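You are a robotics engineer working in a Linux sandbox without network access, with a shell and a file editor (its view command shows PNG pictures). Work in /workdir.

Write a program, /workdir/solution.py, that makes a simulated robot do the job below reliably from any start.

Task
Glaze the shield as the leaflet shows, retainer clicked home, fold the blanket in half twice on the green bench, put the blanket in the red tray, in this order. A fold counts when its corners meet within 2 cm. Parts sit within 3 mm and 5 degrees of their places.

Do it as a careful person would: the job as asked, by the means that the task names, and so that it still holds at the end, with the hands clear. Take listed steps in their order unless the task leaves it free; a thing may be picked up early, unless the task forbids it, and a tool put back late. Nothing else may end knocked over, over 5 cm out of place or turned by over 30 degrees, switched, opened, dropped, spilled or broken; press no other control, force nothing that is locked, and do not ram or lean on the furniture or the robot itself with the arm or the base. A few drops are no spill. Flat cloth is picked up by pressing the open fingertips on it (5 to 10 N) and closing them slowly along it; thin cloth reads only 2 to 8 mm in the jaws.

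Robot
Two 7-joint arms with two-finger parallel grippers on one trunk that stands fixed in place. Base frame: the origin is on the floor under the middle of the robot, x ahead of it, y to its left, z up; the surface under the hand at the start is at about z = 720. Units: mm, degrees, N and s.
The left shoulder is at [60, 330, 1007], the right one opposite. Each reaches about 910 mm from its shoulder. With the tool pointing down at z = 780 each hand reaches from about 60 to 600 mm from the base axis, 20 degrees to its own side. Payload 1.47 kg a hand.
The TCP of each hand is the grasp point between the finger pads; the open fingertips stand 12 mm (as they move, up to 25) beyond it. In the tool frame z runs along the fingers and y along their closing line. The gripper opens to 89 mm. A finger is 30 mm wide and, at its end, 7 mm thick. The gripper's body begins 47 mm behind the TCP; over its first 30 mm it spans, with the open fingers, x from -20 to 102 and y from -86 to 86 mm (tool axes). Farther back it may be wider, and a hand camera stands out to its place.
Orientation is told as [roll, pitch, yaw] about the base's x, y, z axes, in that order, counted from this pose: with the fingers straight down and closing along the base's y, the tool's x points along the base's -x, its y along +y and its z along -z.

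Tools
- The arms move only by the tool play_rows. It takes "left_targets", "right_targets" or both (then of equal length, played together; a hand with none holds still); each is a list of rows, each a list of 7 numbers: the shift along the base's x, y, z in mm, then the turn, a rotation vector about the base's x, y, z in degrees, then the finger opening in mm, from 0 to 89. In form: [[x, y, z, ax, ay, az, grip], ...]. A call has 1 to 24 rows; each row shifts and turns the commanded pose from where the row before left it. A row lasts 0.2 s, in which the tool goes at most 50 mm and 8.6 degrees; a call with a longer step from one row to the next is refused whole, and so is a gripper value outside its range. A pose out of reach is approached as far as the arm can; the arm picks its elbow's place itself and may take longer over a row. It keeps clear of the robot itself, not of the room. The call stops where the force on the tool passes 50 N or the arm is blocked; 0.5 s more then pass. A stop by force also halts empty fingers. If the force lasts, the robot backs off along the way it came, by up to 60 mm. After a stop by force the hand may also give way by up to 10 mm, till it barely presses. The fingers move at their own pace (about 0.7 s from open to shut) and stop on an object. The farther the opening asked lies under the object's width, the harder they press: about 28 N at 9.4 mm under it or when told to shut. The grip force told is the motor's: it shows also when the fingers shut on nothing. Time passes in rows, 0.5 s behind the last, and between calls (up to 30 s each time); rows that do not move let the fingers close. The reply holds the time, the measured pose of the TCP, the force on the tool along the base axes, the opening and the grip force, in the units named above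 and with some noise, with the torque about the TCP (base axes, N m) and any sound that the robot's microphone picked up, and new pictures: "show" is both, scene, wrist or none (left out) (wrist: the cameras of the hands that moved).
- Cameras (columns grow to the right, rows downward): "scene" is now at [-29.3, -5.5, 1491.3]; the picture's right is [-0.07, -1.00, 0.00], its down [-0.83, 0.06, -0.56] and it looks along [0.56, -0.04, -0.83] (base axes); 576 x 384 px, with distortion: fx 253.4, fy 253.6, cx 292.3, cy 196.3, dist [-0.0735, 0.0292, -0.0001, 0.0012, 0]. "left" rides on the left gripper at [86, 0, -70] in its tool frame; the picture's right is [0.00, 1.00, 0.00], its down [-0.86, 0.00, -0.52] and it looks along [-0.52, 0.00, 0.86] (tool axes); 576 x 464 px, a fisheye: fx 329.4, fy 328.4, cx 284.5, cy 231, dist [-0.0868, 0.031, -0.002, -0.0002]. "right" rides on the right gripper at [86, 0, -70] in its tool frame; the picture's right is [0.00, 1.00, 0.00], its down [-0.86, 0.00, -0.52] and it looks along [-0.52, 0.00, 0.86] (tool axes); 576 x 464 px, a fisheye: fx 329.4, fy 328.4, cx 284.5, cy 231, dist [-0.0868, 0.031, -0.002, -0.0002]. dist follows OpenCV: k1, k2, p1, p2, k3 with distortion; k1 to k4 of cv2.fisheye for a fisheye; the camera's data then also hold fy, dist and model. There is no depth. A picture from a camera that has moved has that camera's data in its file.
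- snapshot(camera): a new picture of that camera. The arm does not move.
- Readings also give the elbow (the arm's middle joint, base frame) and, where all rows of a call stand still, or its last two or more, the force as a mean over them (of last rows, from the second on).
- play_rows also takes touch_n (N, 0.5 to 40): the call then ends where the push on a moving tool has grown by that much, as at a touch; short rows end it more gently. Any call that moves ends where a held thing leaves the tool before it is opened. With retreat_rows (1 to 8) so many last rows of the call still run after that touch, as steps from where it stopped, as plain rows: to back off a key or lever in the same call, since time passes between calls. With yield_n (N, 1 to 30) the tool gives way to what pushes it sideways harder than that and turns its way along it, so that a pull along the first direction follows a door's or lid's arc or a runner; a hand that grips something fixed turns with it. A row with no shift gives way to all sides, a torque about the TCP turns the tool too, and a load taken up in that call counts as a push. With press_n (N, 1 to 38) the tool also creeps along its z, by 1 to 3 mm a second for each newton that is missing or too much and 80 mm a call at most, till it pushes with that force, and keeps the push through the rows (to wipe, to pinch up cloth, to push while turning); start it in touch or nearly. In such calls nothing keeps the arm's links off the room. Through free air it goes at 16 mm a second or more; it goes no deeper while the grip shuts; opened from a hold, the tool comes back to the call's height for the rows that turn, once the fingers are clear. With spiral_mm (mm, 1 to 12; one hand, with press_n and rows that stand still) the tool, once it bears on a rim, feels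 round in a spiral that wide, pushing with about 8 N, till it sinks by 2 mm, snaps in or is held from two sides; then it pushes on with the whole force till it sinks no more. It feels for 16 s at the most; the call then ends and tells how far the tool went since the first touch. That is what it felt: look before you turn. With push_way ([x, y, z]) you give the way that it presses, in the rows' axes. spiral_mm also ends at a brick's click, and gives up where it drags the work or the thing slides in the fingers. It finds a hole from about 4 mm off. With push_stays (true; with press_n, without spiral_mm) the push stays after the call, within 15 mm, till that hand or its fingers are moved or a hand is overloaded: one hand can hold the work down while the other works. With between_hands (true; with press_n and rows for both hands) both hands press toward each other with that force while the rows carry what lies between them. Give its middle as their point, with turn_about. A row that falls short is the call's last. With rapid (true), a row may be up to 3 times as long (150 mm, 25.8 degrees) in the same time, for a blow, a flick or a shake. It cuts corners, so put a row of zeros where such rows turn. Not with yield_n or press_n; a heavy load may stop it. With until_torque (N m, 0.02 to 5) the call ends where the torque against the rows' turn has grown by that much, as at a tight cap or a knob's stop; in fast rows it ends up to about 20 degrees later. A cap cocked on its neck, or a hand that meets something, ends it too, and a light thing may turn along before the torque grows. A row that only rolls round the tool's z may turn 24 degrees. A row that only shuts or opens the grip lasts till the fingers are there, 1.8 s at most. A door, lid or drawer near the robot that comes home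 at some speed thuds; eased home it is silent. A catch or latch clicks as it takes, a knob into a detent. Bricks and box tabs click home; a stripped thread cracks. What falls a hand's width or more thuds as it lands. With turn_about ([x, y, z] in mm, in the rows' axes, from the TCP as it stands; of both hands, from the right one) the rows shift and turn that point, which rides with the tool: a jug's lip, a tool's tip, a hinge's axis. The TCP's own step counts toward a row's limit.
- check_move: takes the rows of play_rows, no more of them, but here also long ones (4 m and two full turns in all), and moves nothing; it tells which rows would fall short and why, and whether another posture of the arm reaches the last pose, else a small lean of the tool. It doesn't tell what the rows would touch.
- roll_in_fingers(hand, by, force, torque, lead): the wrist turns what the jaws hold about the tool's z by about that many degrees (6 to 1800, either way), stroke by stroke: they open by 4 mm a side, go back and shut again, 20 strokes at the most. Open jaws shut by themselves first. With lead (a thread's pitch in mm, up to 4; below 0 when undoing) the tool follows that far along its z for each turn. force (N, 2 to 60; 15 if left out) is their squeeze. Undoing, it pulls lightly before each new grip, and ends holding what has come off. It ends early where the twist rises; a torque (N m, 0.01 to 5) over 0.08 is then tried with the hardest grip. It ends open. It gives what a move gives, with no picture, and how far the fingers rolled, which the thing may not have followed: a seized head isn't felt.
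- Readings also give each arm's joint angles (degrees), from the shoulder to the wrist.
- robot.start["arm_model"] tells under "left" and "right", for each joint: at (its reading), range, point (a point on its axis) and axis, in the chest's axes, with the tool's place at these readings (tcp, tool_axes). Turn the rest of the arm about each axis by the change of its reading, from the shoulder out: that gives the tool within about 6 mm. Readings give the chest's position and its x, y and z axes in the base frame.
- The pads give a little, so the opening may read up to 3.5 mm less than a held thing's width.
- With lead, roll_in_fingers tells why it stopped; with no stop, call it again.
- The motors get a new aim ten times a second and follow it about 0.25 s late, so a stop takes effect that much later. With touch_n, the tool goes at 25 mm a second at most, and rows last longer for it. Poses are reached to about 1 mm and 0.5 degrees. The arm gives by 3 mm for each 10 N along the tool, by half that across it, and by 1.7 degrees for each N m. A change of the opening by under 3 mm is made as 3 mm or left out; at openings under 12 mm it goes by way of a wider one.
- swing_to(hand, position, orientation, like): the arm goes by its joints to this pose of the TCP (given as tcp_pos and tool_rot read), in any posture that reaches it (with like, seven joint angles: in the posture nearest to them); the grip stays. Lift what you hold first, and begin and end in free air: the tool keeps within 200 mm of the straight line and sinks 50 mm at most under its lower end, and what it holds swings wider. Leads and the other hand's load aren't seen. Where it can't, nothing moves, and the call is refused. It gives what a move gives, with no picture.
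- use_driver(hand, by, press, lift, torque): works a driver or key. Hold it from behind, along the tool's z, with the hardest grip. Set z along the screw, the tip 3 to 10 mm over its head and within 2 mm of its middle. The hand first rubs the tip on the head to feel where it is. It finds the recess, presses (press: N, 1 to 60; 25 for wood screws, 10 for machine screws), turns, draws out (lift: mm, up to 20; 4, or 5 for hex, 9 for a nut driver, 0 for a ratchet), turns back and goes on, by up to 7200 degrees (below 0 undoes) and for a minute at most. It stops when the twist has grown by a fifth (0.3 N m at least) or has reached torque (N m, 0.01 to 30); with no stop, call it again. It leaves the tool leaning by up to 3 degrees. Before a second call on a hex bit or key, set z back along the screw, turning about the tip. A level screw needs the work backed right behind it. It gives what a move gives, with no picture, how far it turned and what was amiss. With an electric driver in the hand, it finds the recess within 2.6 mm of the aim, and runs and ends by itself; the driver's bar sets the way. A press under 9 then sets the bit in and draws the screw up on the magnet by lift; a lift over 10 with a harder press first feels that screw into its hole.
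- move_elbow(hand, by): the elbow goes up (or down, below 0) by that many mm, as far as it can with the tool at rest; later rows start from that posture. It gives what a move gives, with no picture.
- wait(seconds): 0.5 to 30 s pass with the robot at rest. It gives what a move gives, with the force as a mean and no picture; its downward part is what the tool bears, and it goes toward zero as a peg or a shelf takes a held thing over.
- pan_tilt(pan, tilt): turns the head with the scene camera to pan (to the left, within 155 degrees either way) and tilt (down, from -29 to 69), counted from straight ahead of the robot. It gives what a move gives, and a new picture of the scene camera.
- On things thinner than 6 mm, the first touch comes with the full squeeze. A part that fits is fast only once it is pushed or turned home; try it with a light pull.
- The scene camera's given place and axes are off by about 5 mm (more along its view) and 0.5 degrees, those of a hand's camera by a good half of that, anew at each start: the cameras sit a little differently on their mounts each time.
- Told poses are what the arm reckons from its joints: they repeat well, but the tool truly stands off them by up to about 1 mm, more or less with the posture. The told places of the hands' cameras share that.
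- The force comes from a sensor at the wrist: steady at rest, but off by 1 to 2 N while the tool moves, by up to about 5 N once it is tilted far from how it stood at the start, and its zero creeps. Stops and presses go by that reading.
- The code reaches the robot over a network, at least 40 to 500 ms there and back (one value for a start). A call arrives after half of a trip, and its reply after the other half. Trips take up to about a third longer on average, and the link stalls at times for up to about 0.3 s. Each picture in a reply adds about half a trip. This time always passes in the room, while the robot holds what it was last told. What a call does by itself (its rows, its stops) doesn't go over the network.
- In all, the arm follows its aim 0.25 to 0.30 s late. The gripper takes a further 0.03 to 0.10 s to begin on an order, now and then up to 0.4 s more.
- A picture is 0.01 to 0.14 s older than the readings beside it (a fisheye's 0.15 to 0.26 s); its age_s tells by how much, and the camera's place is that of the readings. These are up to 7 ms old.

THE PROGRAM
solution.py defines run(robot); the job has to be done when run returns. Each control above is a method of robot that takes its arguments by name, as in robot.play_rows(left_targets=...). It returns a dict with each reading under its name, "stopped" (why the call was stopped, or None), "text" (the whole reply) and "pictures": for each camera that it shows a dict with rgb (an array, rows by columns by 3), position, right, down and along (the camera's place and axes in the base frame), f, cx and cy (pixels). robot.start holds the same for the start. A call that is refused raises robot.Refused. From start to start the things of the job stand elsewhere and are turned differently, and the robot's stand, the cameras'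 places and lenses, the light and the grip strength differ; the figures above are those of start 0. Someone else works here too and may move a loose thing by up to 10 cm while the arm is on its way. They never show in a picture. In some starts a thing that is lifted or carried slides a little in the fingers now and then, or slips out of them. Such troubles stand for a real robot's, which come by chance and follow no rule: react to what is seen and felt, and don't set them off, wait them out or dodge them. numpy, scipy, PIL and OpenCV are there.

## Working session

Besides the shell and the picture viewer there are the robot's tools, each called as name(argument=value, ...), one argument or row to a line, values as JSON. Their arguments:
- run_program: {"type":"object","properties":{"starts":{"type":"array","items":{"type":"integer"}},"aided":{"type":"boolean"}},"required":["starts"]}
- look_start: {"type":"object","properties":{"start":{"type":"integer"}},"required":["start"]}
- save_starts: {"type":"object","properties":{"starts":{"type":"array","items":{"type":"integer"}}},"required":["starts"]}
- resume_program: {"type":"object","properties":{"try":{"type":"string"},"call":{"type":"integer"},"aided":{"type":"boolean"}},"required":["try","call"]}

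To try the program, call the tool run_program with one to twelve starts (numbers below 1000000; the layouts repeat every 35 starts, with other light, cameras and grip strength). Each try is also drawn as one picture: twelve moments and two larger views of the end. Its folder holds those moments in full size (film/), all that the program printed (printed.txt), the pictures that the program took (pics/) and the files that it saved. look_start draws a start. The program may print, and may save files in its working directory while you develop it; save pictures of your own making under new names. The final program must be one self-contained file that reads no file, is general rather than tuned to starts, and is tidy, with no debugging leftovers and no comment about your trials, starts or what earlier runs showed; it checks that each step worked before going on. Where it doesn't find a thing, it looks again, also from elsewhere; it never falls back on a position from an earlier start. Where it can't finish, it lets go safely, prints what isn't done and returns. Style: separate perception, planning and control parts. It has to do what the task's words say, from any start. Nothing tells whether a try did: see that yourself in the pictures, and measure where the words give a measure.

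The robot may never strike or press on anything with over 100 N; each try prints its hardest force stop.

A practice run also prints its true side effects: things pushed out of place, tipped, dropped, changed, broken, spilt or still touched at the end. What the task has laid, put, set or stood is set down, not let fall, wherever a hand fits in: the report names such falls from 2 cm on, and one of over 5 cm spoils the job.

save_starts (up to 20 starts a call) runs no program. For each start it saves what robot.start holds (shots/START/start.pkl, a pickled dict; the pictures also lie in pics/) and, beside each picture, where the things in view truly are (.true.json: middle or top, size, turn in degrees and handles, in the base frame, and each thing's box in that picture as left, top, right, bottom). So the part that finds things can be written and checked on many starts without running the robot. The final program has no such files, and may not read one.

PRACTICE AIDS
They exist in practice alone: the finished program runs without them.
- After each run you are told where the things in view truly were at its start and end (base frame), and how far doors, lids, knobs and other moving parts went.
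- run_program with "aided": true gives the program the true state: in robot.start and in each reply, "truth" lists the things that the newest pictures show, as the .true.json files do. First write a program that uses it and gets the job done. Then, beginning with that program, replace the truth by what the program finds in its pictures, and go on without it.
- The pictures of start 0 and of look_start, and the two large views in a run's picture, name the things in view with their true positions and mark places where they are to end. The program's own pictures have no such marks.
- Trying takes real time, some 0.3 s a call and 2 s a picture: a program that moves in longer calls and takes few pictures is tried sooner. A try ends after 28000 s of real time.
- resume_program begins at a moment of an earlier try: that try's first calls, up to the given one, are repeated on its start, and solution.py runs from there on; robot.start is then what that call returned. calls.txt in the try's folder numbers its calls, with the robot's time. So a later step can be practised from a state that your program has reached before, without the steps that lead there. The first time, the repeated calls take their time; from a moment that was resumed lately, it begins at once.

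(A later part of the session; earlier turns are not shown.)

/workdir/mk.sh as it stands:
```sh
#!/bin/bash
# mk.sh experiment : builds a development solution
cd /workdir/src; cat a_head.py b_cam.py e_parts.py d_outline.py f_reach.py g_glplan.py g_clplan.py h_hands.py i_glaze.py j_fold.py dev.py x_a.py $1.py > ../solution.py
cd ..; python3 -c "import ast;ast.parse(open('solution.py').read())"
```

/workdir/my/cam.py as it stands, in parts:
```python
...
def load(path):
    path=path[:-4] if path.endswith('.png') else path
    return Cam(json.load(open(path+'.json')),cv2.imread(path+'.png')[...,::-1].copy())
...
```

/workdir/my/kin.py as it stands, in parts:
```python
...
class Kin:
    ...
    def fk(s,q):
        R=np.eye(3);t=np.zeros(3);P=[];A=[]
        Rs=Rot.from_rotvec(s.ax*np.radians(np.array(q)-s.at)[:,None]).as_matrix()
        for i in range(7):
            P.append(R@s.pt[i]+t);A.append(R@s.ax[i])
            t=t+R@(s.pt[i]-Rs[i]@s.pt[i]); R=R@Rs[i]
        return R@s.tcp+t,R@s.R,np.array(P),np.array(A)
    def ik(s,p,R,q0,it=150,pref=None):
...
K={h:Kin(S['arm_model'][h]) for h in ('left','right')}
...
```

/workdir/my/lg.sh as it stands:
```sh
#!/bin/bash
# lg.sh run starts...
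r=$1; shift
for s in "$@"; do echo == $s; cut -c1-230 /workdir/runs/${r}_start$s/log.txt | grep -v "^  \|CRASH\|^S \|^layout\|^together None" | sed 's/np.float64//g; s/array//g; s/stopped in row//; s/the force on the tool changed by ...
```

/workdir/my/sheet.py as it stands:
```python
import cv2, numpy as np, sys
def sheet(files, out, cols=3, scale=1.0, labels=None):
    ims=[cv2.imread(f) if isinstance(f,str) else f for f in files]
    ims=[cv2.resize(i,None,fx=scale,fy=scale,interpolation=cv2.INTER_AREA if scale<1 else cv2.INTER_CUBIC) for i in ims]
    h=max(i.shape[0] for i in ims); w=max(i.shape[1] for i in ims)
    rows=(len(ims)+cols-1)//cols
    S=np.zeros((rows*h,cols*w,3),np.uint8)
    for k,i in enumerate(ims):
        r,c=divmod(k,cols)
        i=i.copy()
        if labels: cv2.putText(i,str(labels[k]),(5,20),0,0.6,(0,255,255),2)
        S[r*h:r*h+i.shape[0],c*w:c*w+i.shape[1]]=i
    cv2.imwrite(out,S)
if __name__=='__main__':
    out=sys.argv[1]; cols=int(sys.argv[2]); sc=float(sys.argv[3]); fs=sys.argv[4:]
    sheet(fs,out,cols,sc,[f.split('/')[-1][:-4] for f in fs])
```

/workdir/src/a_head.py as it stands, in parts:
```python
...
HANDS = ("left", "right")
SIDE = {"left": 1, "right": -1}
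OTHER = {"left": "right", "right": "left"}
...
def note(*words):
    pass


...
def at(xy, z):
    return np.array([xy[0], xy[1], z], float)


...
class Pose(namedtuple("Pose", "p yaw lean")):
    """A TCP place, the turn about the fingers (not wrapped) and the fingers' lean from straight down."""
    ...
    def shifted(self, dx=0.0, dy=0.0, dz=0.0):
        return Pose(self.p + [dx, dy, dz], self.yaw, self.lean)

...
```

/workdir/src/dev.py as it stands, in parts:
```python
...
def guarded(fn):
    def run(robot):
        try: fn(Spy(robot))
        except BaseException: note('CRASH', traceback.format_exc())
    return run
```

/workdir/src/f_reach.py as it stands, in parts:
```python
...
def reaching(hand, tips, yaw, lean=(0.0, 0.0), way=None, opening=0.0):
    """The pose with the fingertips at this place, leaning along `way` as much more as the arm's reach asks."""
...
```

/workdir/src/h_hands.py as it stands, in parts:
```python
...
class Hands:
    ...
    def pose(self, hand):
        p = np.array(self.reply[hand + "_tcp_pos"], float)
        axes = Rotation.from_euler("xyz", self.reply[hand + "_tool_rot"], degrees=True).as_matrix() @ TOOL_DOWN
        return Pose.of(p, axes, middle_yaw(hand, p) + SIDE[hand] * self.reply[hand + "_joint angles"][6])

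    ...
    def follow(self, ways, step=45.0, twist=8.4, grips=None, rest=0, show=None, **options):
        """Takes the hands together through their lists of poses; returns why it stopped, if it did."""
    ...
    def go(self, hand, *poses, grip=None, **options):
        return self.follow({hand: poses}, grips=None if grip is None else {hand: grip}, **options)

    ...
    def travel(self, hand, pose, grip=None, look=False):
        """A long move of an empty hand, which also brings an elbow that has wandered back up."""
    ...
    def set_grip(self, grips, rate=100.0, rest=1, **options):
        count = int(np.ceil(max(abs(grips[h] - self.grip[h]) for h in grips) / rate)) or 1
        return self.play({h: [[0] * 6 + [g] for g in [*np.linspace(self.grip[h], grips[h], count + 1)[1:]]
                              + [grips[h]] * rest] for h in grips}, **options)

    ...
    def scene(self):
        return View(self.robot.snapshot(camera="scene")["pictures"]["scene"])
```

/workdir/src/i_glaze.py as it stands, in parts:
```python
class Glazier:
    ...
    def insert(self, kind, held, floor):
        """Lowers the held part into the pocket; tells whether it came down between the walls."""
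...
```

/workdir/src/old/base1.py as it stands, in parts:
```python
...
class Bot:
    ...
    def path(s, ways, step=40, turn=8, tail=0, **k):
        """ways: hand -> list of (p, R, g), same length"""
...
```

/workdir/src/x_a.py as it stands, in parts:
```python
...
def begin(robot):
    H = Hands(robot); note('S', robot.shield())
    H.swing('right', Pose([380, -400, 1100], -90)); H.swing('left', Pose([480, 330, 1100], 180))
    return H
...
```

View /workdir/my/a.png

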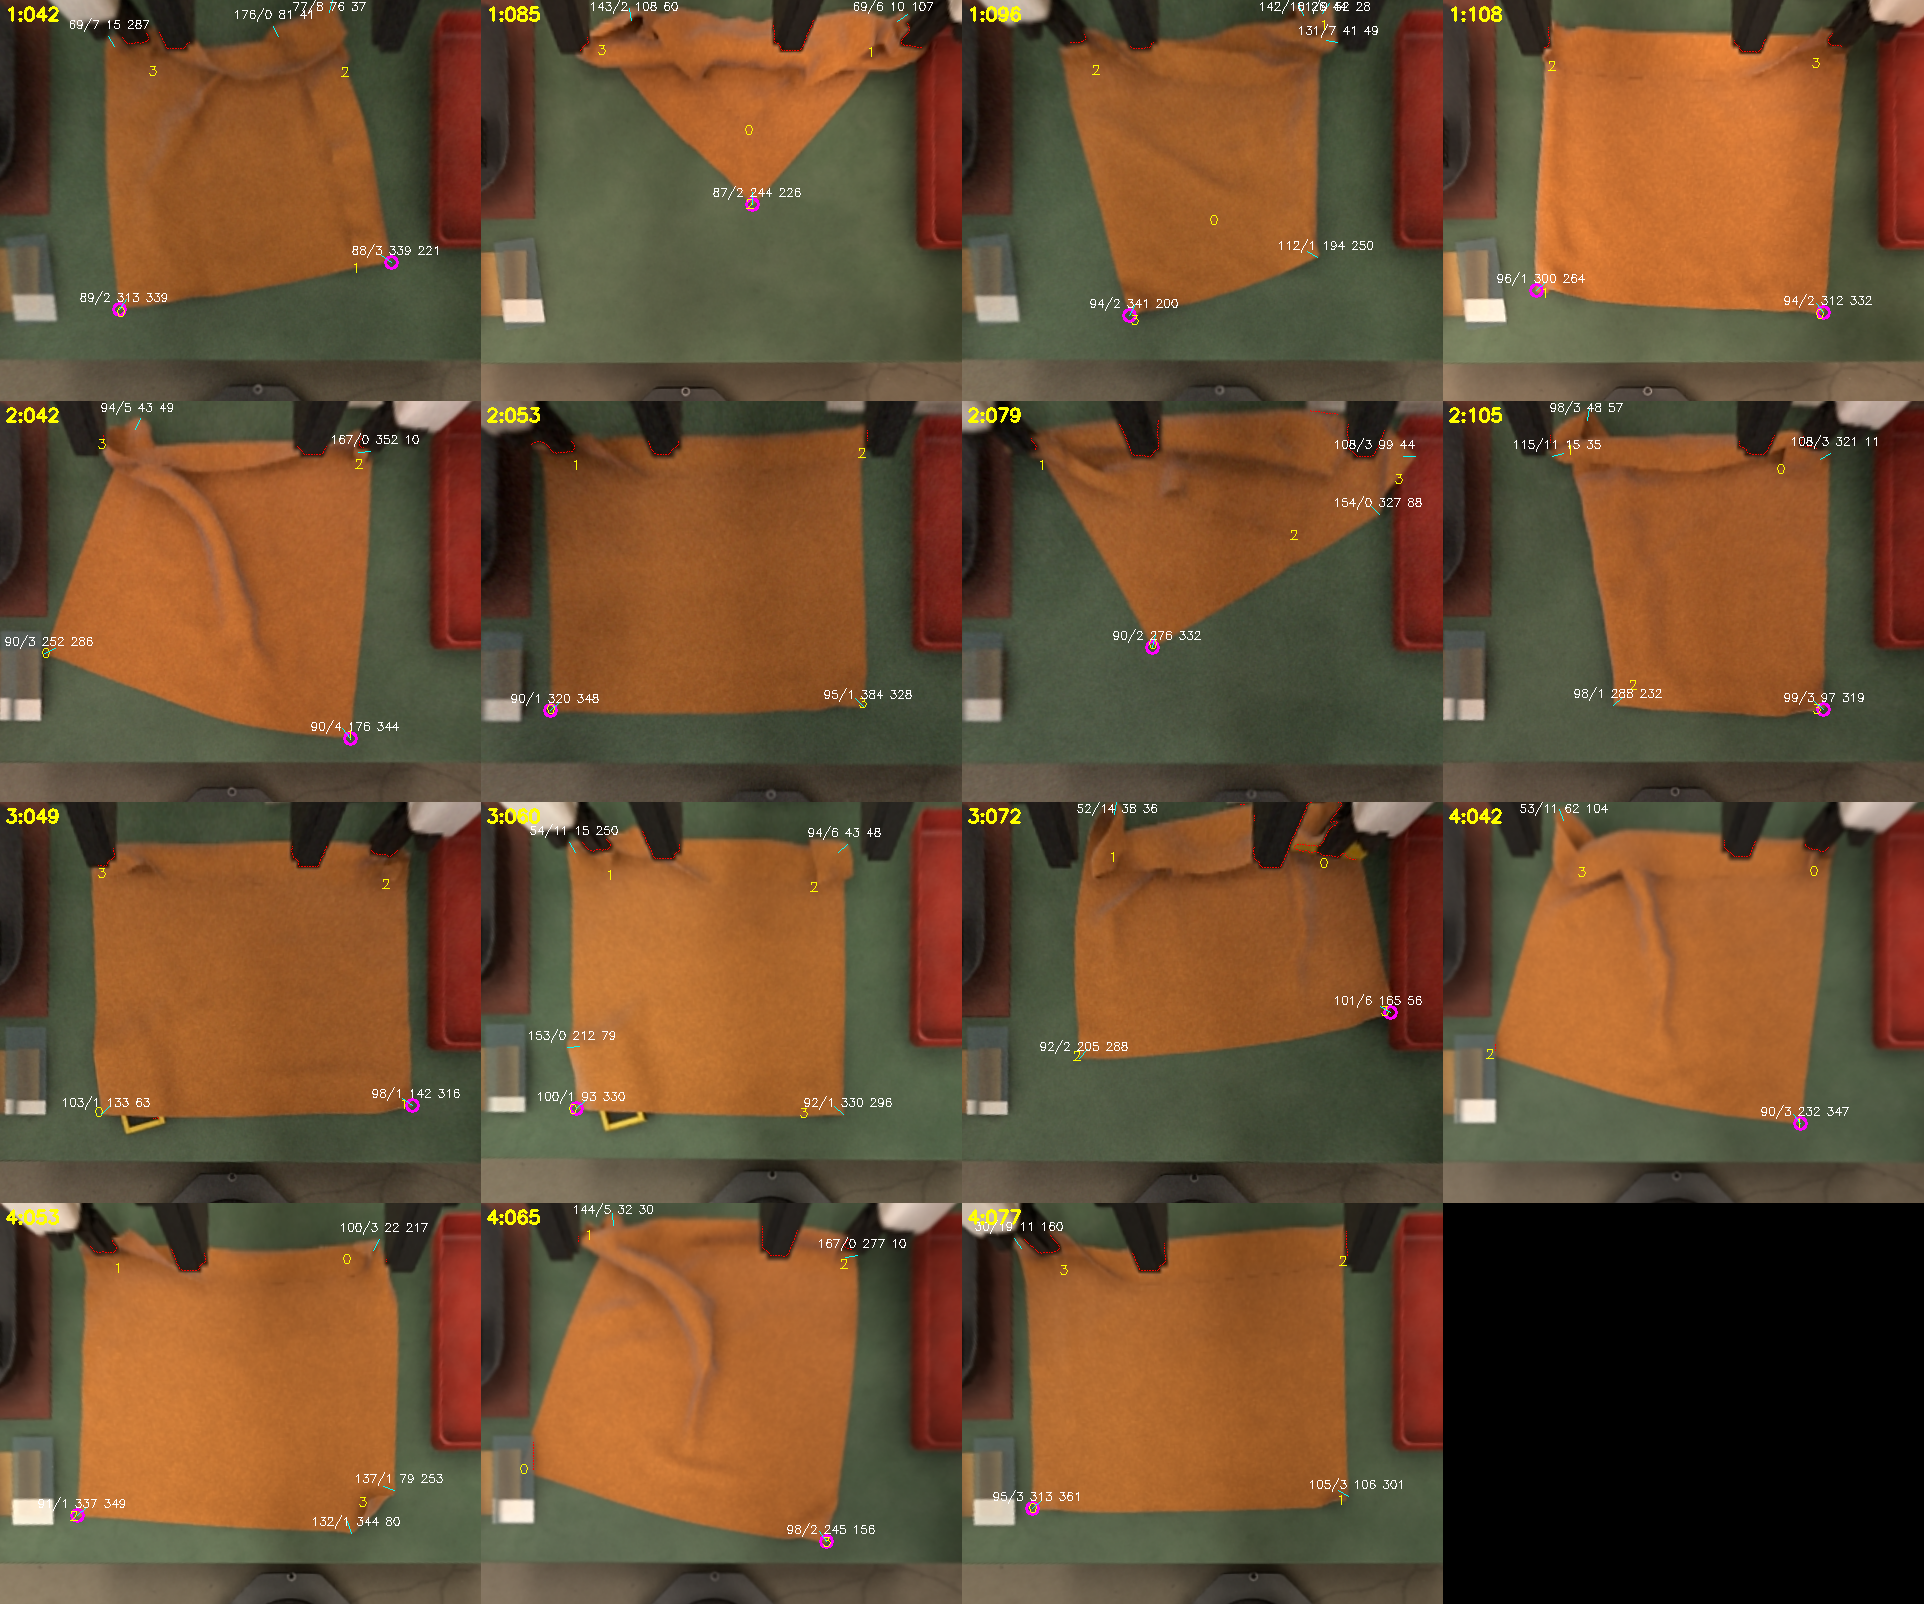

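```bash
cd /workdir; ls runs/011_start4/v/*.png | sed 's/.*\///' | tr '\n' ' '; my/lg.sh 011 4 | cut -c1-420; python3 - <<'E'
import sys,glob,cv2,json,numpy as np
sys.path.insert(0,'my')
from sheet import sheet
ims=[];ls=[]
for s in (4,1,6):
  for f in sorted(glob.glob(f'runs/011_start{s}/v/*.png')):
    if 'scene' in f: continue
    d=json.load(open(f[:-3]+'json'))
    if 900<d['position'][2]<965 and int(f.split('/')[-1][:3])>35:
        ims.append(cv2.imread(f)[40:300,130:440]); ls.append(f'{s}:'+f.split('/')[-1][:5])
print(len(ims))
sheet(ims[:30],'my/a.png',6,1.0,ls[:30])
E
```

```text
009_right.png 011_left.png 012_left.png 013_left.png 019_right.png 020_right.png 030_right.png 031_right.png 042_left.png 043_left.png 053_right.png 054_right.png 065_left.png 066_left.png 077_right.png 078_right.png 089_left.png 090_left.png 101_right.png 102_right.png 109_right.png 120_left.png 121_left.png == 4
;#12 w47 [130, 207, 218, 162, 179, 289] [284.8 253.2] 0.75;pinch left [437.1  86.7] 2.50;pinch right [511.1 -69.3] 2.50;T [2.5, 2.5];stretched 384
#30 w357 [311, 91, 305, 269, 233, 392] [402.2 342.7] 0.56;pinch right [449.7 101.7] 2.20;T [2.5, 2.2];stretched 303
#42 w603 [314, 396, 254, 289, 464, 414] [393.6 359.1] 0.87;pinch left [358.  -67.2] 2.50;T [2.5, 1.4];stretched 319
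#53 w759 [287, 314, 361, 304, 469, 423] [404.7 368.5] 0.91;pinch right [365.8 244.6] 2.20;T [2.5, 1.4];stretched 304
#65 w902 [303, 321, 348, 388, 475, 485] [392.7 392.5] 0.87;pinch left [337.1 -53.4] 2.50;T [2.5, 1.4];stretched 362
#77 w1044 [386, 299, 349, 299, 495, 450] [419.9 357.4] 0.90;pinch right [376.7 252.4] 2.20;T [2.5, 2.2];stretched 291
#89 w1217 [302, 391, 229, 238, 458, 311] [396.9 355.4] 0.83;pinch left [363.5 -66.3] 2.50;T [2.5, 2.2];stretched 305
#101 w1429 [294, 305, 286, 273, 434, 383] [371.5 361.8] 0.85;pinch right [373.3 222.4] 0.00;pinch right [369.2 228.3] 2.20;T [2.5, 2.2];stretched 293
#120 w1672 [298, 265, 313, 392, 441, 447] [398.6 371.5] 0.88;pinch left [353.5 -77.8] 2.50;T [2.5, 2.2];stretched 350;<run_path>.Trouble: time

27
```

View /workdir/my/a.png

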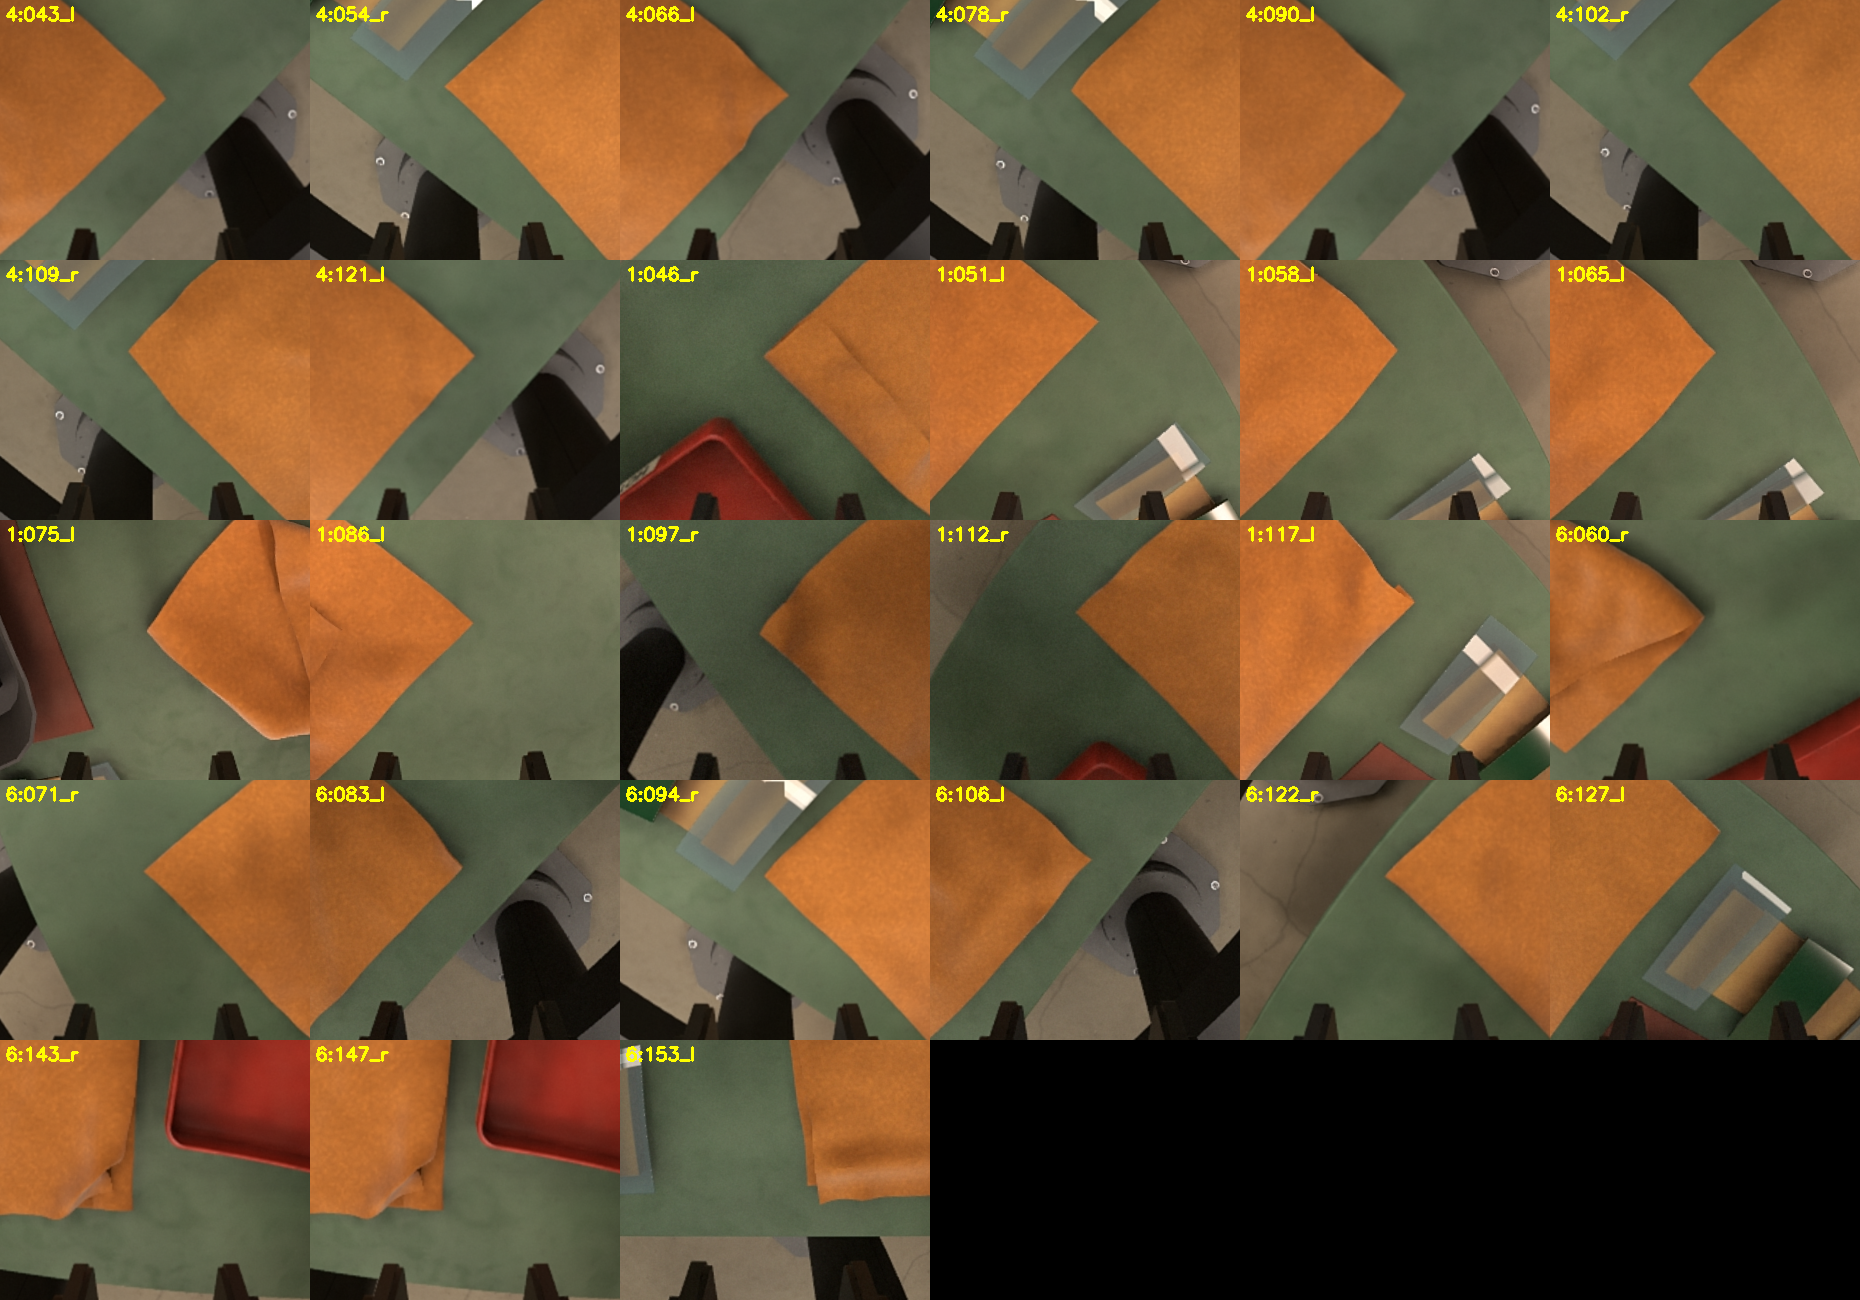

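```bash
cd /workdir/my; cat > t5.py <<'E'
from kin import *
np.set_printoptions(precision=0,suppress=True,linewidth=200)
print(K['right'].lim.tolist())
x,R,P,A=K['right'].fk(np.zeros(7)); print(np.c_[P,A*100], x)
rng=np.random.default_rng(0)
def axes(az,el,cam):
    z=np.array([np.cos(np.radians(el))*np.cos(np.radians(az)),np.cos(np.radians(el))*np.sin(np.radians(az)),-np.sin(np.radians(el))])
    x=cam*np.array([-np.sin(np.radians(az)),np.cos(np.radians(az)),0]); return np.c_[x,np.cross(z,x),z]
for F,y in ((295,-265),(295,-65),(395,-265),(395,-65),(345,100)):
  for az,el in ((0,10),(30,10),(45,10),(60,10),(45,30),(-45,10),(-60,10)):
    R=axes(az,el,1); p=np.array([F-10,y,722.])-24*R[:,2]
    sols=[]
    for k in range(14):
        q0=np.array([rng.uniform(-60,60),rng.uniform(-30,40),rng.uniform(-50,50),rng.uniform(10,70),rng.uniform(-120,120),rng.uniform(-80,120),rng.uniform(-90,90)])
        q,e,r=K['right'].ik(p,R,q0,it=80)
        if e<1 and r<1:
            _,_,P,_=K['right'].fk(q); sols.append((abs(q[2])+abs(q[4])*.3,q,P[3],P[5]))
    sols.sort(key=lambda s:s[0])
    print(F,y,az,el,len(sols),*(sols[0][1:] if sols else ''))
E
python3 t5.py
```

```text
[[-175.0, 175.0], [-116.0, 118.0], [-175.0, 175.0], [-3.0, 181.0], [-175.0, 175.0], [-95.0, 178.0], [-175.0, 175.0]]
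[[  60. -330. 1007.    0.    0.  100.]
 [  60. -330. 1007.   -0.  100.    0.]
 [  60. -330. 1300.    0.    0.  100.]
 [ 112. -330. 1300.   -0.  100.   -0.]
 [  35. -330. 1643.   -0.   -0.  100.]
 [  35. -330. 1643.   -0.  100.    0.]
 [ -41. -330. 1740.   -0.    0.  100.]] [ -41. -330. 1889.]
295 -265 0 10 8 [ 88.  95.  10. 155.  89. -93. -20.] [ 63. -43. 929.] [  14. -336.  743.]
295 -265 30 10 6 [ -58.   97.   -9.  155.  -88.  -93. -162.] [ 205. -575.  921.] [  14. -338.  746.]
295 -265 45 10 9 [ -87.   81.   -3.  148. -114.  -54. -136.] [  75. -627. 1001.] [  51. -422.  717.]
295 -265 60 10 6 [ -38.   80.  -16.  142. -102.  -87. -134.] [ 285. -525. 1011.] [ 101. -478.  715.]
295 -265 45 30 5 [ -89.   61.   -1.  170.  -90.  -38. -154.] [  63. -611. 1105.] [  59. -395.  828.]
295 -265 -45 10 9 [ 63.  42.  12. 147. -64.  83. 101.] [ 155. -115. 1189.] [116. -75. 842.]
295 -265 -60 10 8 [ 67.  42.   3. 139. -51.  81.  93.] [ 150. -112. 1188.] [161. -44. 844.]
295 -65 0 10 6 [ 84.  74.  13. 129.  88. -93. -68.] [  81.  -35. 1038.] [  6. -94. 700.]
295 -65 30 10 8 [  26.   61.   31.  167. -160.  128.   77.] [ 298. -185. 1111.] [  73. -206.  842.]
295 -65 45 10 2 [121. 100. -18. 154.  60. -93. -16.] [-70. -81. 908.] [ 146. -308.  749.]
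295 -65 60 10 8 [ -15.   92.   14.  153.  -62.  -93. -155.] [ 344. -393.  944.] [  89. -266.  738.]
295 -65 45 30 5 [-26.  38.  50. 173. 173.  71.  55.] [ 262. -383. 1219.] [ 172. -240.  911.]
295 -65 -45 10 8 [ 67.  54.  20. 110. -59. 102.  84.] [ 149.  -77. 1137.] [101. 109. 843.]
295 -65 -60 10 4 [ -35. -114.  105.  100.   38.   97.   11.] [-125. -137.  875.] [ 88. 127. 783.]
395 -265 0 10 7 [  79.   51.  -12.  164. -117.   85.  126.] [ 122.  -76. 1150.] [ 129. -220.  829.]
395 -265 30 10 4 [ -5.  49. -19. 165. 127. 111.  74.] [ 311. -369. 1162.] [ 175. -410.  841.]
395 -265 45 10 7 [ -46.   77.    0.  144.  -84.  -82. -131.] [ 268. -542. 1023.] [ 154. -425.  712.]
395 -265 60 10 7 [ -43.   73.   -1.  132.  -99.  -76. -115.] [ 274. -534. 1045.] [ 218. -491.  701.]
395 -265 45 30 8 [ -37.   56.   -2.  159.  -68.  -71. -127.] [ 277. -493. 1130.] [ 166. -420.  805.]
395 -265 -45 10 9 [118.  63. -46. 147. -39.  39.  71.] [ -37.  -67. 1108.] [ 187. -103.  840.]
395 -265 -60 10 7 [ 77.  47. -19. 133. -54.  69.  80.] [ 133.  -94. 1172.] [247. -52. 843.]
395 -65 0 10 9 [ 69.  73.   7. 128.  71. -93. -72.] [ 160.  -52. 1043.] [106. -88. 698.]
395 -65 30 10 3 [ 94.  88. -24. 146.  47. -93. -35.] [ 60. -34. 972.] [ 179. -256.  726.]
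395 -65 45 10 7 [ -20.   92.   27.  147.  -46.  -93. -152.] [ 342. -406.  949.] [ 145. -211.  734.]
395 -65 60 10 5 [  -3.   77.   10.  141.  -55.  -93. -127.] [ 357. -336. 1022.] [ 207. -282.  709.]
395 -65 45 30 1 [  18.   59.   12.  157.  -13.  -91. -110.] [ 320. -234. 1116.] [ 176. -238.  795.]
395 -65 -45 10 9 [ 76.  53.  -3. 108. -59.  87.  73.] [ 128.  -73. 1141.] [189.  99. 840.]
395 -65 -60 10 10 [ 69.  60.   0.  93. -50.  98.  70.] [ 158.  -68. 1110.] [235. 142. 839.]
345 100 0 10 9 [  77.   80.   16.   89.   79.  -93. -104.] [ 113.  -37. 1006.] [ 56. 118. 696.]
345 100 30 10 8 [ 76.  73.   4. 122.  48. -93. -82.] [ 125.  -42. 1045.] [ 98. -49. 695.]
345 100 45 10 9 [ 86.  75. -14. 131.  33. -93. -65.] [  92.  -35. 1035.] [ 161. -120.  701.]
345 100 60 10 5 [  86.   45.  -22.  148. -173.   88.  107.] [  97.  -90. 1179.] [ 189. -109.  841.]
345 100 45 30 11 [ 55.  54.  14. 142.  21. -78. -96.] [ 204. -104. 1136.] [137. -87. 792.]
345 100 -45 10 9 [ 70.  78.  25.  61. -74. 119.  62.] [ 140.  -44. 1020.] [129. 255. 835.]
345 100 -60 10 0
```

```bash
cd /workdir; cat my/starts.txt | cut -c1-150 | head -40; cat my/mock.py | head -80
```

```text
0 [399.9, 233.5, 1069.7] [481.7, -128.8, 978.3] [-4.3, 56.1] [0.0, 0.0, 0.1] [0.0, -0.1, 0.0]
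     cover lens [377.0, 225.0, 733.0] [108.0, 50.0, 2.0] -5.0  
     cover lens [385.0, 390.0, 733.0] [108.0, 50.0, 2.0] 0.0  
     filter lens [394.0, 313.0, 733.0] [108.0, 50.0, 3.0] -3.0  
     lens retainer [421.0, 121.0, 726.0] [108.0, 50.0, 13.0] 42.0  
     blanket [597.0, -117.0, 742.0] None None 0.23 803.0
     green bench [645.0, -20.0, 720.0] [1200.0, 700.0] -90.0  
     blanket tray [560.0, -410.0, 724.0] [264.0, 264.0] -90.0  
     red tray [560.0, -410.0, 737.0] [270.0, 270.0, 35.0] -90.0  
     hand shield [656.0, 315.0, 744.0] [205.0, 362.0, 42.0] -90.0  
1 [410.0, 214.8, 1020.9] [451.9, -99.1, 1046.1] [-1.2, 52.3] [0.0, -0.1, 0.0] [0.0, 0.0, 0.0]
     cover lens [433.0, 214.0, 733.0] [108.0, 50.0, 2.0] 7.0  
     cover lens [437.0, 389.0, 733.0] [108.0, 50.0, 2.0] -3.0  
     filter lens [435.0, 305.0, 733.0] [108.0, 50.0, 3.0] 0.0  
     lens retainer [488.0, 111.0, 726.0] [108.0, 50.0, 13.0] -4.0  
     blanket [554.0, -92.0, 741.0] None None 0.27 807.0
     green bench [695.0, -20.0, 720.0] [1200.0, 700.0] -90.0  
     blanket tray [610.0, -410.0, 724.0] [264.0, 264.0] -90.0  
     hand shield [706.0, 315.0, 744.0] [205.0, 362.0, 42.0] -90.0  
2 [470.2, 414.9, 1045.3] [390.4, -25.5, 1057.9] [5.3, 53.0] [0.0, -0.1, 0.0] [-0.1, 0.1, 0.0]
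     cover lens [441.0, 328.0, 733.0] [108.0, 50.0, 2.0] 0.0  
     cover lens [437.0, 484.0, 733.0] [108.0, 50.0, 2.0] -4.0  
     filter lens [443.0, 403.0, 733.0] [108.0, 50.0, 3.0] 4.0  
     lens retainer [491.0, 211.0, 726.0] [108.0, 50.0, 13.0] 3.0  
     blanket [612.0, -17.0, 739.0] None None 0.33 790.0
     green bench [695.0, 80.0, 720.0] [1200.0, 700.0] -90.0  
     blanket tray [610.0, -310.0, 724.0] [264.0, 264.0] -90.0  
     hand shield [706.0, 415.0, 744.0] [205.0, 362.0, 42.0] -90.0  
3 [436.4, 432.2, 1048.9] [462.7, -8.5, 1024.7] [6.4, 55.8] [0.0, -0.1, -0.1] [0.0, 0.0, 0.0]
     cover lens [397.0, 322.0, 733.0] [108.0, 50.0, 2.0] 0.0  
     cover lens [378.0, 491.0, 733.0] [108.0, 50.0, 2.0] -3.0  
     filter lens [385.0, 405.0, 733.0] [108.0, 50.0, 3.0] 0.0  
     lens retainer [469.0, 208.0, 726.0] [108.0, 50.0, 13.0] -16.0  
     blanket [582.0, -11.0, 739.0] None None 0.32 799.0
     green bench [645.0, 80.0, 720.0] [1200.0, 700.0] -90.0  
     blanket tray [560.0, -310.0, 724.0] [264.0, 264.0] -90.0  
     hand shield [656.0, 415.0, 744.0] [205.0, 362.0, 42.0] -90.0  
     red tray [560.0, -310.0, 737.0] [270.0, 270.0, 35.0] -90.0  
4 [390.0, 428.8, 1076.9] [523.8, -11.1, 1026.3] [6.0, 55.5] [-0.1, 0.0, 0.0] [0.0, 0.0, 0.0]
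     cover lens [387.0, 315.0, 733.0] [108.0, 50.0, 2.0] 0.0  
"""crude mock robot for catching python errors: python3 mock.py [start]"""
import sys, os, numpy as np, cv2, json, importlib.util, pickle
from scipy.spatial.transform import Rotation as Ro
START=int(sys.argv[1]) if len(sys.argv)>1 else 0
d='/tmp/mock_start%d'%START; os.system('rm -rf %s; mkdir -p %s'%(d,d)); os.chdir(d)
sp=importlib.util.spec_from_file_location('s','/workdir/solution.py'); m=importlib.util.module_from_spec(sp); sp.loader.exec_module(m)
st=pickle.load(open('/workdir/shots/0/start.pkl','rb'))
S=np.array([[656,315],[756,465],[756,265]][START%3],float)
class Refused(Exception): pass
def rect(c,yaw,l,w,z): return m.Box.level(m.at(c,z),yaw,(l,w,0)).point(np.array([[1,1,0],[-1,1,0],[-1,-1,0],[1,-1,0]])*[l/2,w/2,0])
class R:
    Refused=Refused
    def __init__(s):
        s.log=[]; s.t=0; s.P={h:m.Pose(st[h+'_tcp_pos'],0) for h in m.HANDS}; s.g={h:89. for h in m.HANDS}; s.w=dict(s.g); s.held={}
        B=lambda k,o,z,y:[k,m.Box.level(m.at(S+o,z),y,m.PART_SIZE[k])]
        s.parts=[B('cover',(-271,-95),733,5),B('cover',(-271,75),733,-7),B('filter',(-271,-10),733.5,0),B('retainer',(-230,-200),726.5,40)]
        x0=S[0]-361; yc=S[1]-355; s.o=np.array([x0,yc])
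        s.shapes=[np.array(p,float)+s.o for p in ([(170,-90),(260,-130),(400,-60),(330,110),(200,80)],[(380,-200),(130,0),(380,210)],[(25,-180),(385,-180),(385,180),(25,180)])]
        s.cloth=s.shapes.pop(0); s.two=False; s.stage=0
        s.start=s.reply(['left','right','scene'])
    def pic(s,c):
        d={k:v for k,v in st['pictures'][c].items()}
        if c!='scene':
            A=s.P[c].axes; d['position']=s.P[c].p+A@[86,0,-70]; d['right']=A@[0,1,0]; d['down']=A@[-.856,0,-.517]; d['along']=A@[-.517,0,.856]
        v=m.View(d); im=np.zeros(v.rgb.shape,np.uint8); im[:]=(120,105,88)
        def poly(P,col,a=1):
            Q=np.concatenate([np.linspace(p,q,30) for p,q in zip(P,np.roll(P,-1,0))]); uv=v.project(Q)
            o=im.copy(); cv2.fillPoly(o,[np.round(np.clip(uv,-2000,2000)*16).astype(np.int32)],col,cv2.LINE_AA,4); im[:]=im*(1-a)+o*a
        poly(rect(S+(-11,-335),0,700,1200,720),(85,97,71)); poly(rect(S,0,380,230,722),(100,55,42)); poly(rect(S,0,362,205,745),(45,43,40))
        poly(rect(S+(-99,0),90,115,57,744),(115,108,95)); poly(rect(S+(-99,0),90,109,51,744),(95,50,38))
        poly(rect(S+(-271,-10),0,70,200,726),(150,105,65)); poly(rect(S+(-96,-725),0,270,270,724),(140,45,32)); poly(rect(S+(-96,-725),0,270,270,755),(140,45,32))
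        poly(np.array([[S[0]+70,S[1]-781,720],[S[0]+70,S[1]-361,720],[S[0]+150,S[1]-361,985],[S[0]+150,S[1]-781,985]]),(200,195,180))
        cl=s.cloth
        if s.two and min(s.P[h].p[2] for h in m.HANDS)>1000:
            a,b=s.P['left'].p,s.P['right'].p; poly(np.array([a,b,b-[0,0,340],a-[0,0,340]]),(160,95,47))
        else:
            if s.two and s.stage>=2: cl=np.array([(35,-180),(250,-180),(250,180),(35,180)])+s.o
            poly(np.c_[cl,np.full(len(cl),722.)],(160,95,47))
        for k,b in sorted(s.parts,key=lambda p:p[1].centre[2]):
            q=np.array([[1,1,1],[-1,1,1],[-1,-1,1],[1,-1,1]])*b.size/2
            if k=='retainer':
                for z in np.linspace(-1,1,6):
                    for c_,hs in (((0,21.5),(54,3.5)),((0,-21.5),(54,3.5)),((50.5,0),(3.5,25)),((-50.5,0),(3.5,25))): poly(b.point(np.array([[1,1,0],[-1,1,0],[-1,-1,0],[1,-1,0]])*[*hs,0]+[*c_,6.5*z]),(200,160,55))
            else: poly(b.point(q),(28,55,32) if k=='filter' else (115,130,135),1 if k=='filter' else .6)
        d['rgb']=im; return d
    def reply(s,cams=(),stopped=None):
        r=dict(time_s=s.t,stopped=stopped,text='',heard='snap' if s.t>60 else None,pictures={c:s.pic(c) for c in cams},sound='click')
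        for h in m.HANDS:
            P=s.P[h]; r[h+'_tcp_pos']=P.p.round(1).tolist(); r[h+'_tool_rot']=Ro.from_matrix(P.axes@m.TOOL_DOWN).as_euler('xyz',degrees=True).round(1).tolist()
            q7=m.SIDE[h]*(P.yaw-m.middle_yaw(h,P.p))
            if abs(q7)>176 and s.t>0: print('q7',h,round(q7),s.t)
            if not m.within_reach(h,P.shifted(*(-12*m.unit(P.p-m.shoulder(h))))): print('reach',h,P.p,s.t)
            r[h+'_joint angles']=[0]*6+[q7]; r[h+'_force']=[0,0,0]; r[h+'_ft_torque']=[0,0,0]; r[h+'_grip_width']=s.w[h]; r[h+'_gripper_force']=0
        r['truth']=[dict(name=k+' lens',centre=b.centre.tolist(),yaw=0,tilt=0) for k,b in s.parts]+[dict(name='lens retainer',centre=s.parts[3][1].centre.tolist(),yaw=40,tilt=0),dict(name='blanket tray',top=[S[0]-96,S[1]-725,724]),dict(name='blanket',own_corners=[[0,0,0]]*4,lies_open=0,top_z=0,centre=[*s.cloth.mean(0),0])]
        return r
    def play_rows(s,left_targets=None,right_targets=None,show=None,rapid=False,touch_n=None,press_n=None,**k):
        T={h:t for h,t in (('left',left_targets),('right',right_targets)) if t is not None}; stop=None
        assert len({len(t) for t in T.values()})==1
        for h,rows in T.items():
            assert 1<=len(rows)<=24,len(rows)
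            for r in rows:
                assert np.linalg.norm(r[:3])<=(150 if rapid else 50) and np.linalg.norm(r[3:6])<=(25.8 if rapid else 8.6) and 0<=r[6]<=89,r
                P=s.P[h]; s.P[h]=P=m.Pose.of(P.p+r[:3],m.turn(r[3:6])@P.axes,P.yaw); tip=P.p+P.axes[:,2]*m.tip_reach(s.w[h])
                if h in s.held and s.held[h]!='cloth': s.held[h][0][1]=m.in_room(P,s.held[h][1])
                if r[6]<s.g[h] and h not in s.held and tip[2]<760:
                    for p in s.parts:
                        if r[6]<50 and s.g[h]>=50 and np.linalg.norm(p[1].centre-tip)<10: s.held[h]=(p,m.in_tool(P,p[1]))
                    if r[6]<3: s.held[h]='cloth'; s.two=len(s.held)==2
                if r[6]>s.g[h] and h in s.held and r[6]>(50 if s.held[h]!='cloth' else 5):
                    if s.held.pop(h)=='cloth' and (s.two or s.stage>=3):
                        s.stage+=1; s.two=False
                        if s.shapes: s.cloth=s.shapes.pop(0)
                        elif s.stage in (3,4): s.cloth=np.array([(35,-180),(213,-180),(213,180),(35,180)])+s.o
                        elif s.stage==5: s.cloth=np.array([(35,0),(213,0),(213,178),(35,178)])+s.o
                        else: s.cloth=rect(S+(-96,-725),0,178,178,0)[:,:2]
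                s.g[h]=r[6]; s.w[h]=r[6] if h not in s.held else 3.2 if s.held[h]=='cloth' else 50
                if tip[2]<722 and (touch_n or press_n): s.P[h]=P.shifted(dz=722-tip[2]); stop='touch' if touch_n else None
                elif tip[2]<718: print('ram',h,tip,s.t)
                if touch_n and h in s.held and s.held[h]!='cloth':
                    b=s.held[h][0][1]; fl=max([733]+[p[1].centre[2]+p[1].size[2]/2 for p in s.parts if p is not s.held[h][0] and np.linalg.norm((p[1].centre-b.centre)[:2])<9]); gap=b.centre[2]-b.size[2]/2-fl
```

```bash
cd /workdir; grep "hand shield\|^[0-9]" my/starts.txt | awk '/^[0-9]/{printf "%s:", $1; next}{printf "%s%s ", $3,$4}'; echo
cat > src/x_12.py <<'E'
def experiment(robot):
    H = begin(robot); Z = 850
    cases = {0: (395, 110), 1: (395, -90), 2: (295, 110), 3: (295, -90), 4: (395, 10)}
    F, m = cases[[5, 7, 11, 12, 13].index(START) if START in (5, 7, 11, 12, 13) else 0]
    for far in (['left', 'right'] if m > 0 else ['right']):
        near = OTHER[far]
        for nyaw, nlean, fyaw, flean, gap in ((0, 25, 180, 0, 150), (0, 10, 180, 0, 150), (90, 25, 180, 0, 140), (90, 10, 180, 0, 140), (90, 30, 90, 0, 130), (90, 15, 90, -6, 130), (90, 6, 90, -6, 130)):
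            for h in HANDS: H.travel(h, Pose([F + 110, m + 340 * SIDE[h], 950], 90 * SIDE[h]), grip=45)
            def P(h, dy=0, dz=0):
                if h == near: return reaching(h, at((F + 65, m + dy), Z + dz), nyaw * SIDE[h], (nlean, 0), way=np.array([1., 0]))
                return reaching(h, at((F + 65 + gap, m + dy), Z + dz), fyaw * SIDE[h], (flean, 0), way=np.array([0., -SIDE[h]]) if fyaw == 90 else np.array([1., 0]))
            H.go(near, P(near), grip=0); out = []
            st = H.go(far, P(far, 0, 100), P(far)); out.append((np.linalg.norm(H.pose(far).p - P(far).p).round(), st and st[:90]))
            if out[0][0] < 5:
                H.set_grip({far: 0}); H.scene()
                for dy, dz in ((110, 100), (-130, 0)):
                    st = H.follow({h: [P(h, dy, dz)] for h in HANDS}); out.append(([np.linalg.norm(H.pose(h).p - P(h, dy, dz).p).round() for h in (near, far)], P(far, dy, dz).lean.round(), st and st[:90]))
            note(F, m, far, (nyaw, nlean, fyaw, flean, gap), robot.n, out)
            H.go(far, H.pose(far).shifted(0, 100 * SIDE[far], 100))
run = guarded(experiment)
E
./mk.sh x_12
```

```text
0:[656.0,315.0, 1:[706.0,315.0, 2:[706.0,415.0, 3:[656.0,415.0, 4:[656.0,415.0, 5:[656.0,315.0, 6:[656.0,365.0, 7:[706.0,315.0, 8:[756.0,365.0, 9:[756.0,365.0, 10:[656.0,415.0, 11:12:[656.0,315.0, 13:[756.0,365.0, 14:[656.0,315.0, 15:16:[706.0,415.0, 17:[706.0,265.0, 18:[756.0,415.0, 19:[656.0,465.0, 20:[656.0,415.0, 21:[756.0,415.0, 22:[706.0,265.0, 23:24:[656.0,315.0, 25:[706.0,315.0, 26:27:[656.0,465.0, 28:[706.0,315.0, 29:[756.0,415.0, 30:[756.0,465.0, 31:[706.0,465.0, 32:[656.0,315.0, 33:34:[656.0,315.0, 
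```

```bash
cd /workdir; sed -i 's/(5, 7, 11, 12, 13)/(8, 9, 13, 18, 21)/; s/\[5, 7, 11, 12, 13\]/[8, 9, 13, 18, 21]/' src/x_12.py; ./mk.sh x_12; grep -A9 "^11 \|^15 \|^23 \|^26 \|^33 " my/starts.txt | grep "^[0-9]\|blanket tray" | cut -c1-50
```

```text
11 [397.8, 235.2, 1065.1] [571.6, -97.6, 969.5] [-
     blanket tray [660.0, -410.0, 724.0] [264.0, 2
12 [467.6, 322.5, 986.3] [443.6, -131.4, 996.7] [-
15 [375.0, 271.0, 1076.6] [520.1, -195.5, 981.3] [
     blanket tray [660.0, -410.0, 724.0] [264.0, 2
16 [470.2, 354.7, 1053.0] [459.8, -54.9, 1046.2] [
23 [371.7, 368.9, 1076.9] [462.6, -6.8, 983.7] [5.
     blanket tray [660.0, -310.0, 724.0] [264.0, 2
24 [468.7, 351.7, 1029.5] [457.6, -69.7, 987.6] [-
26 [372.3, 274.4, 1074.2] [462.7, -8.6, 1045.5] [7
     blanket tray [660.0, -310.0, 724.0] [264.0, 2
27 [408.5, 518.7, 1077.5] [550.5, 15.9, 970.0] [8.
33 [425.5, 473.3, 1077.0] [461.2, -36.1, 970.0] [1
     blanket tray [660.0, -260.0, 724.0] [264.0, 2
34 [409.6, 214.9, 1077.4] [455.5, -81.0, 992.8] [-
```

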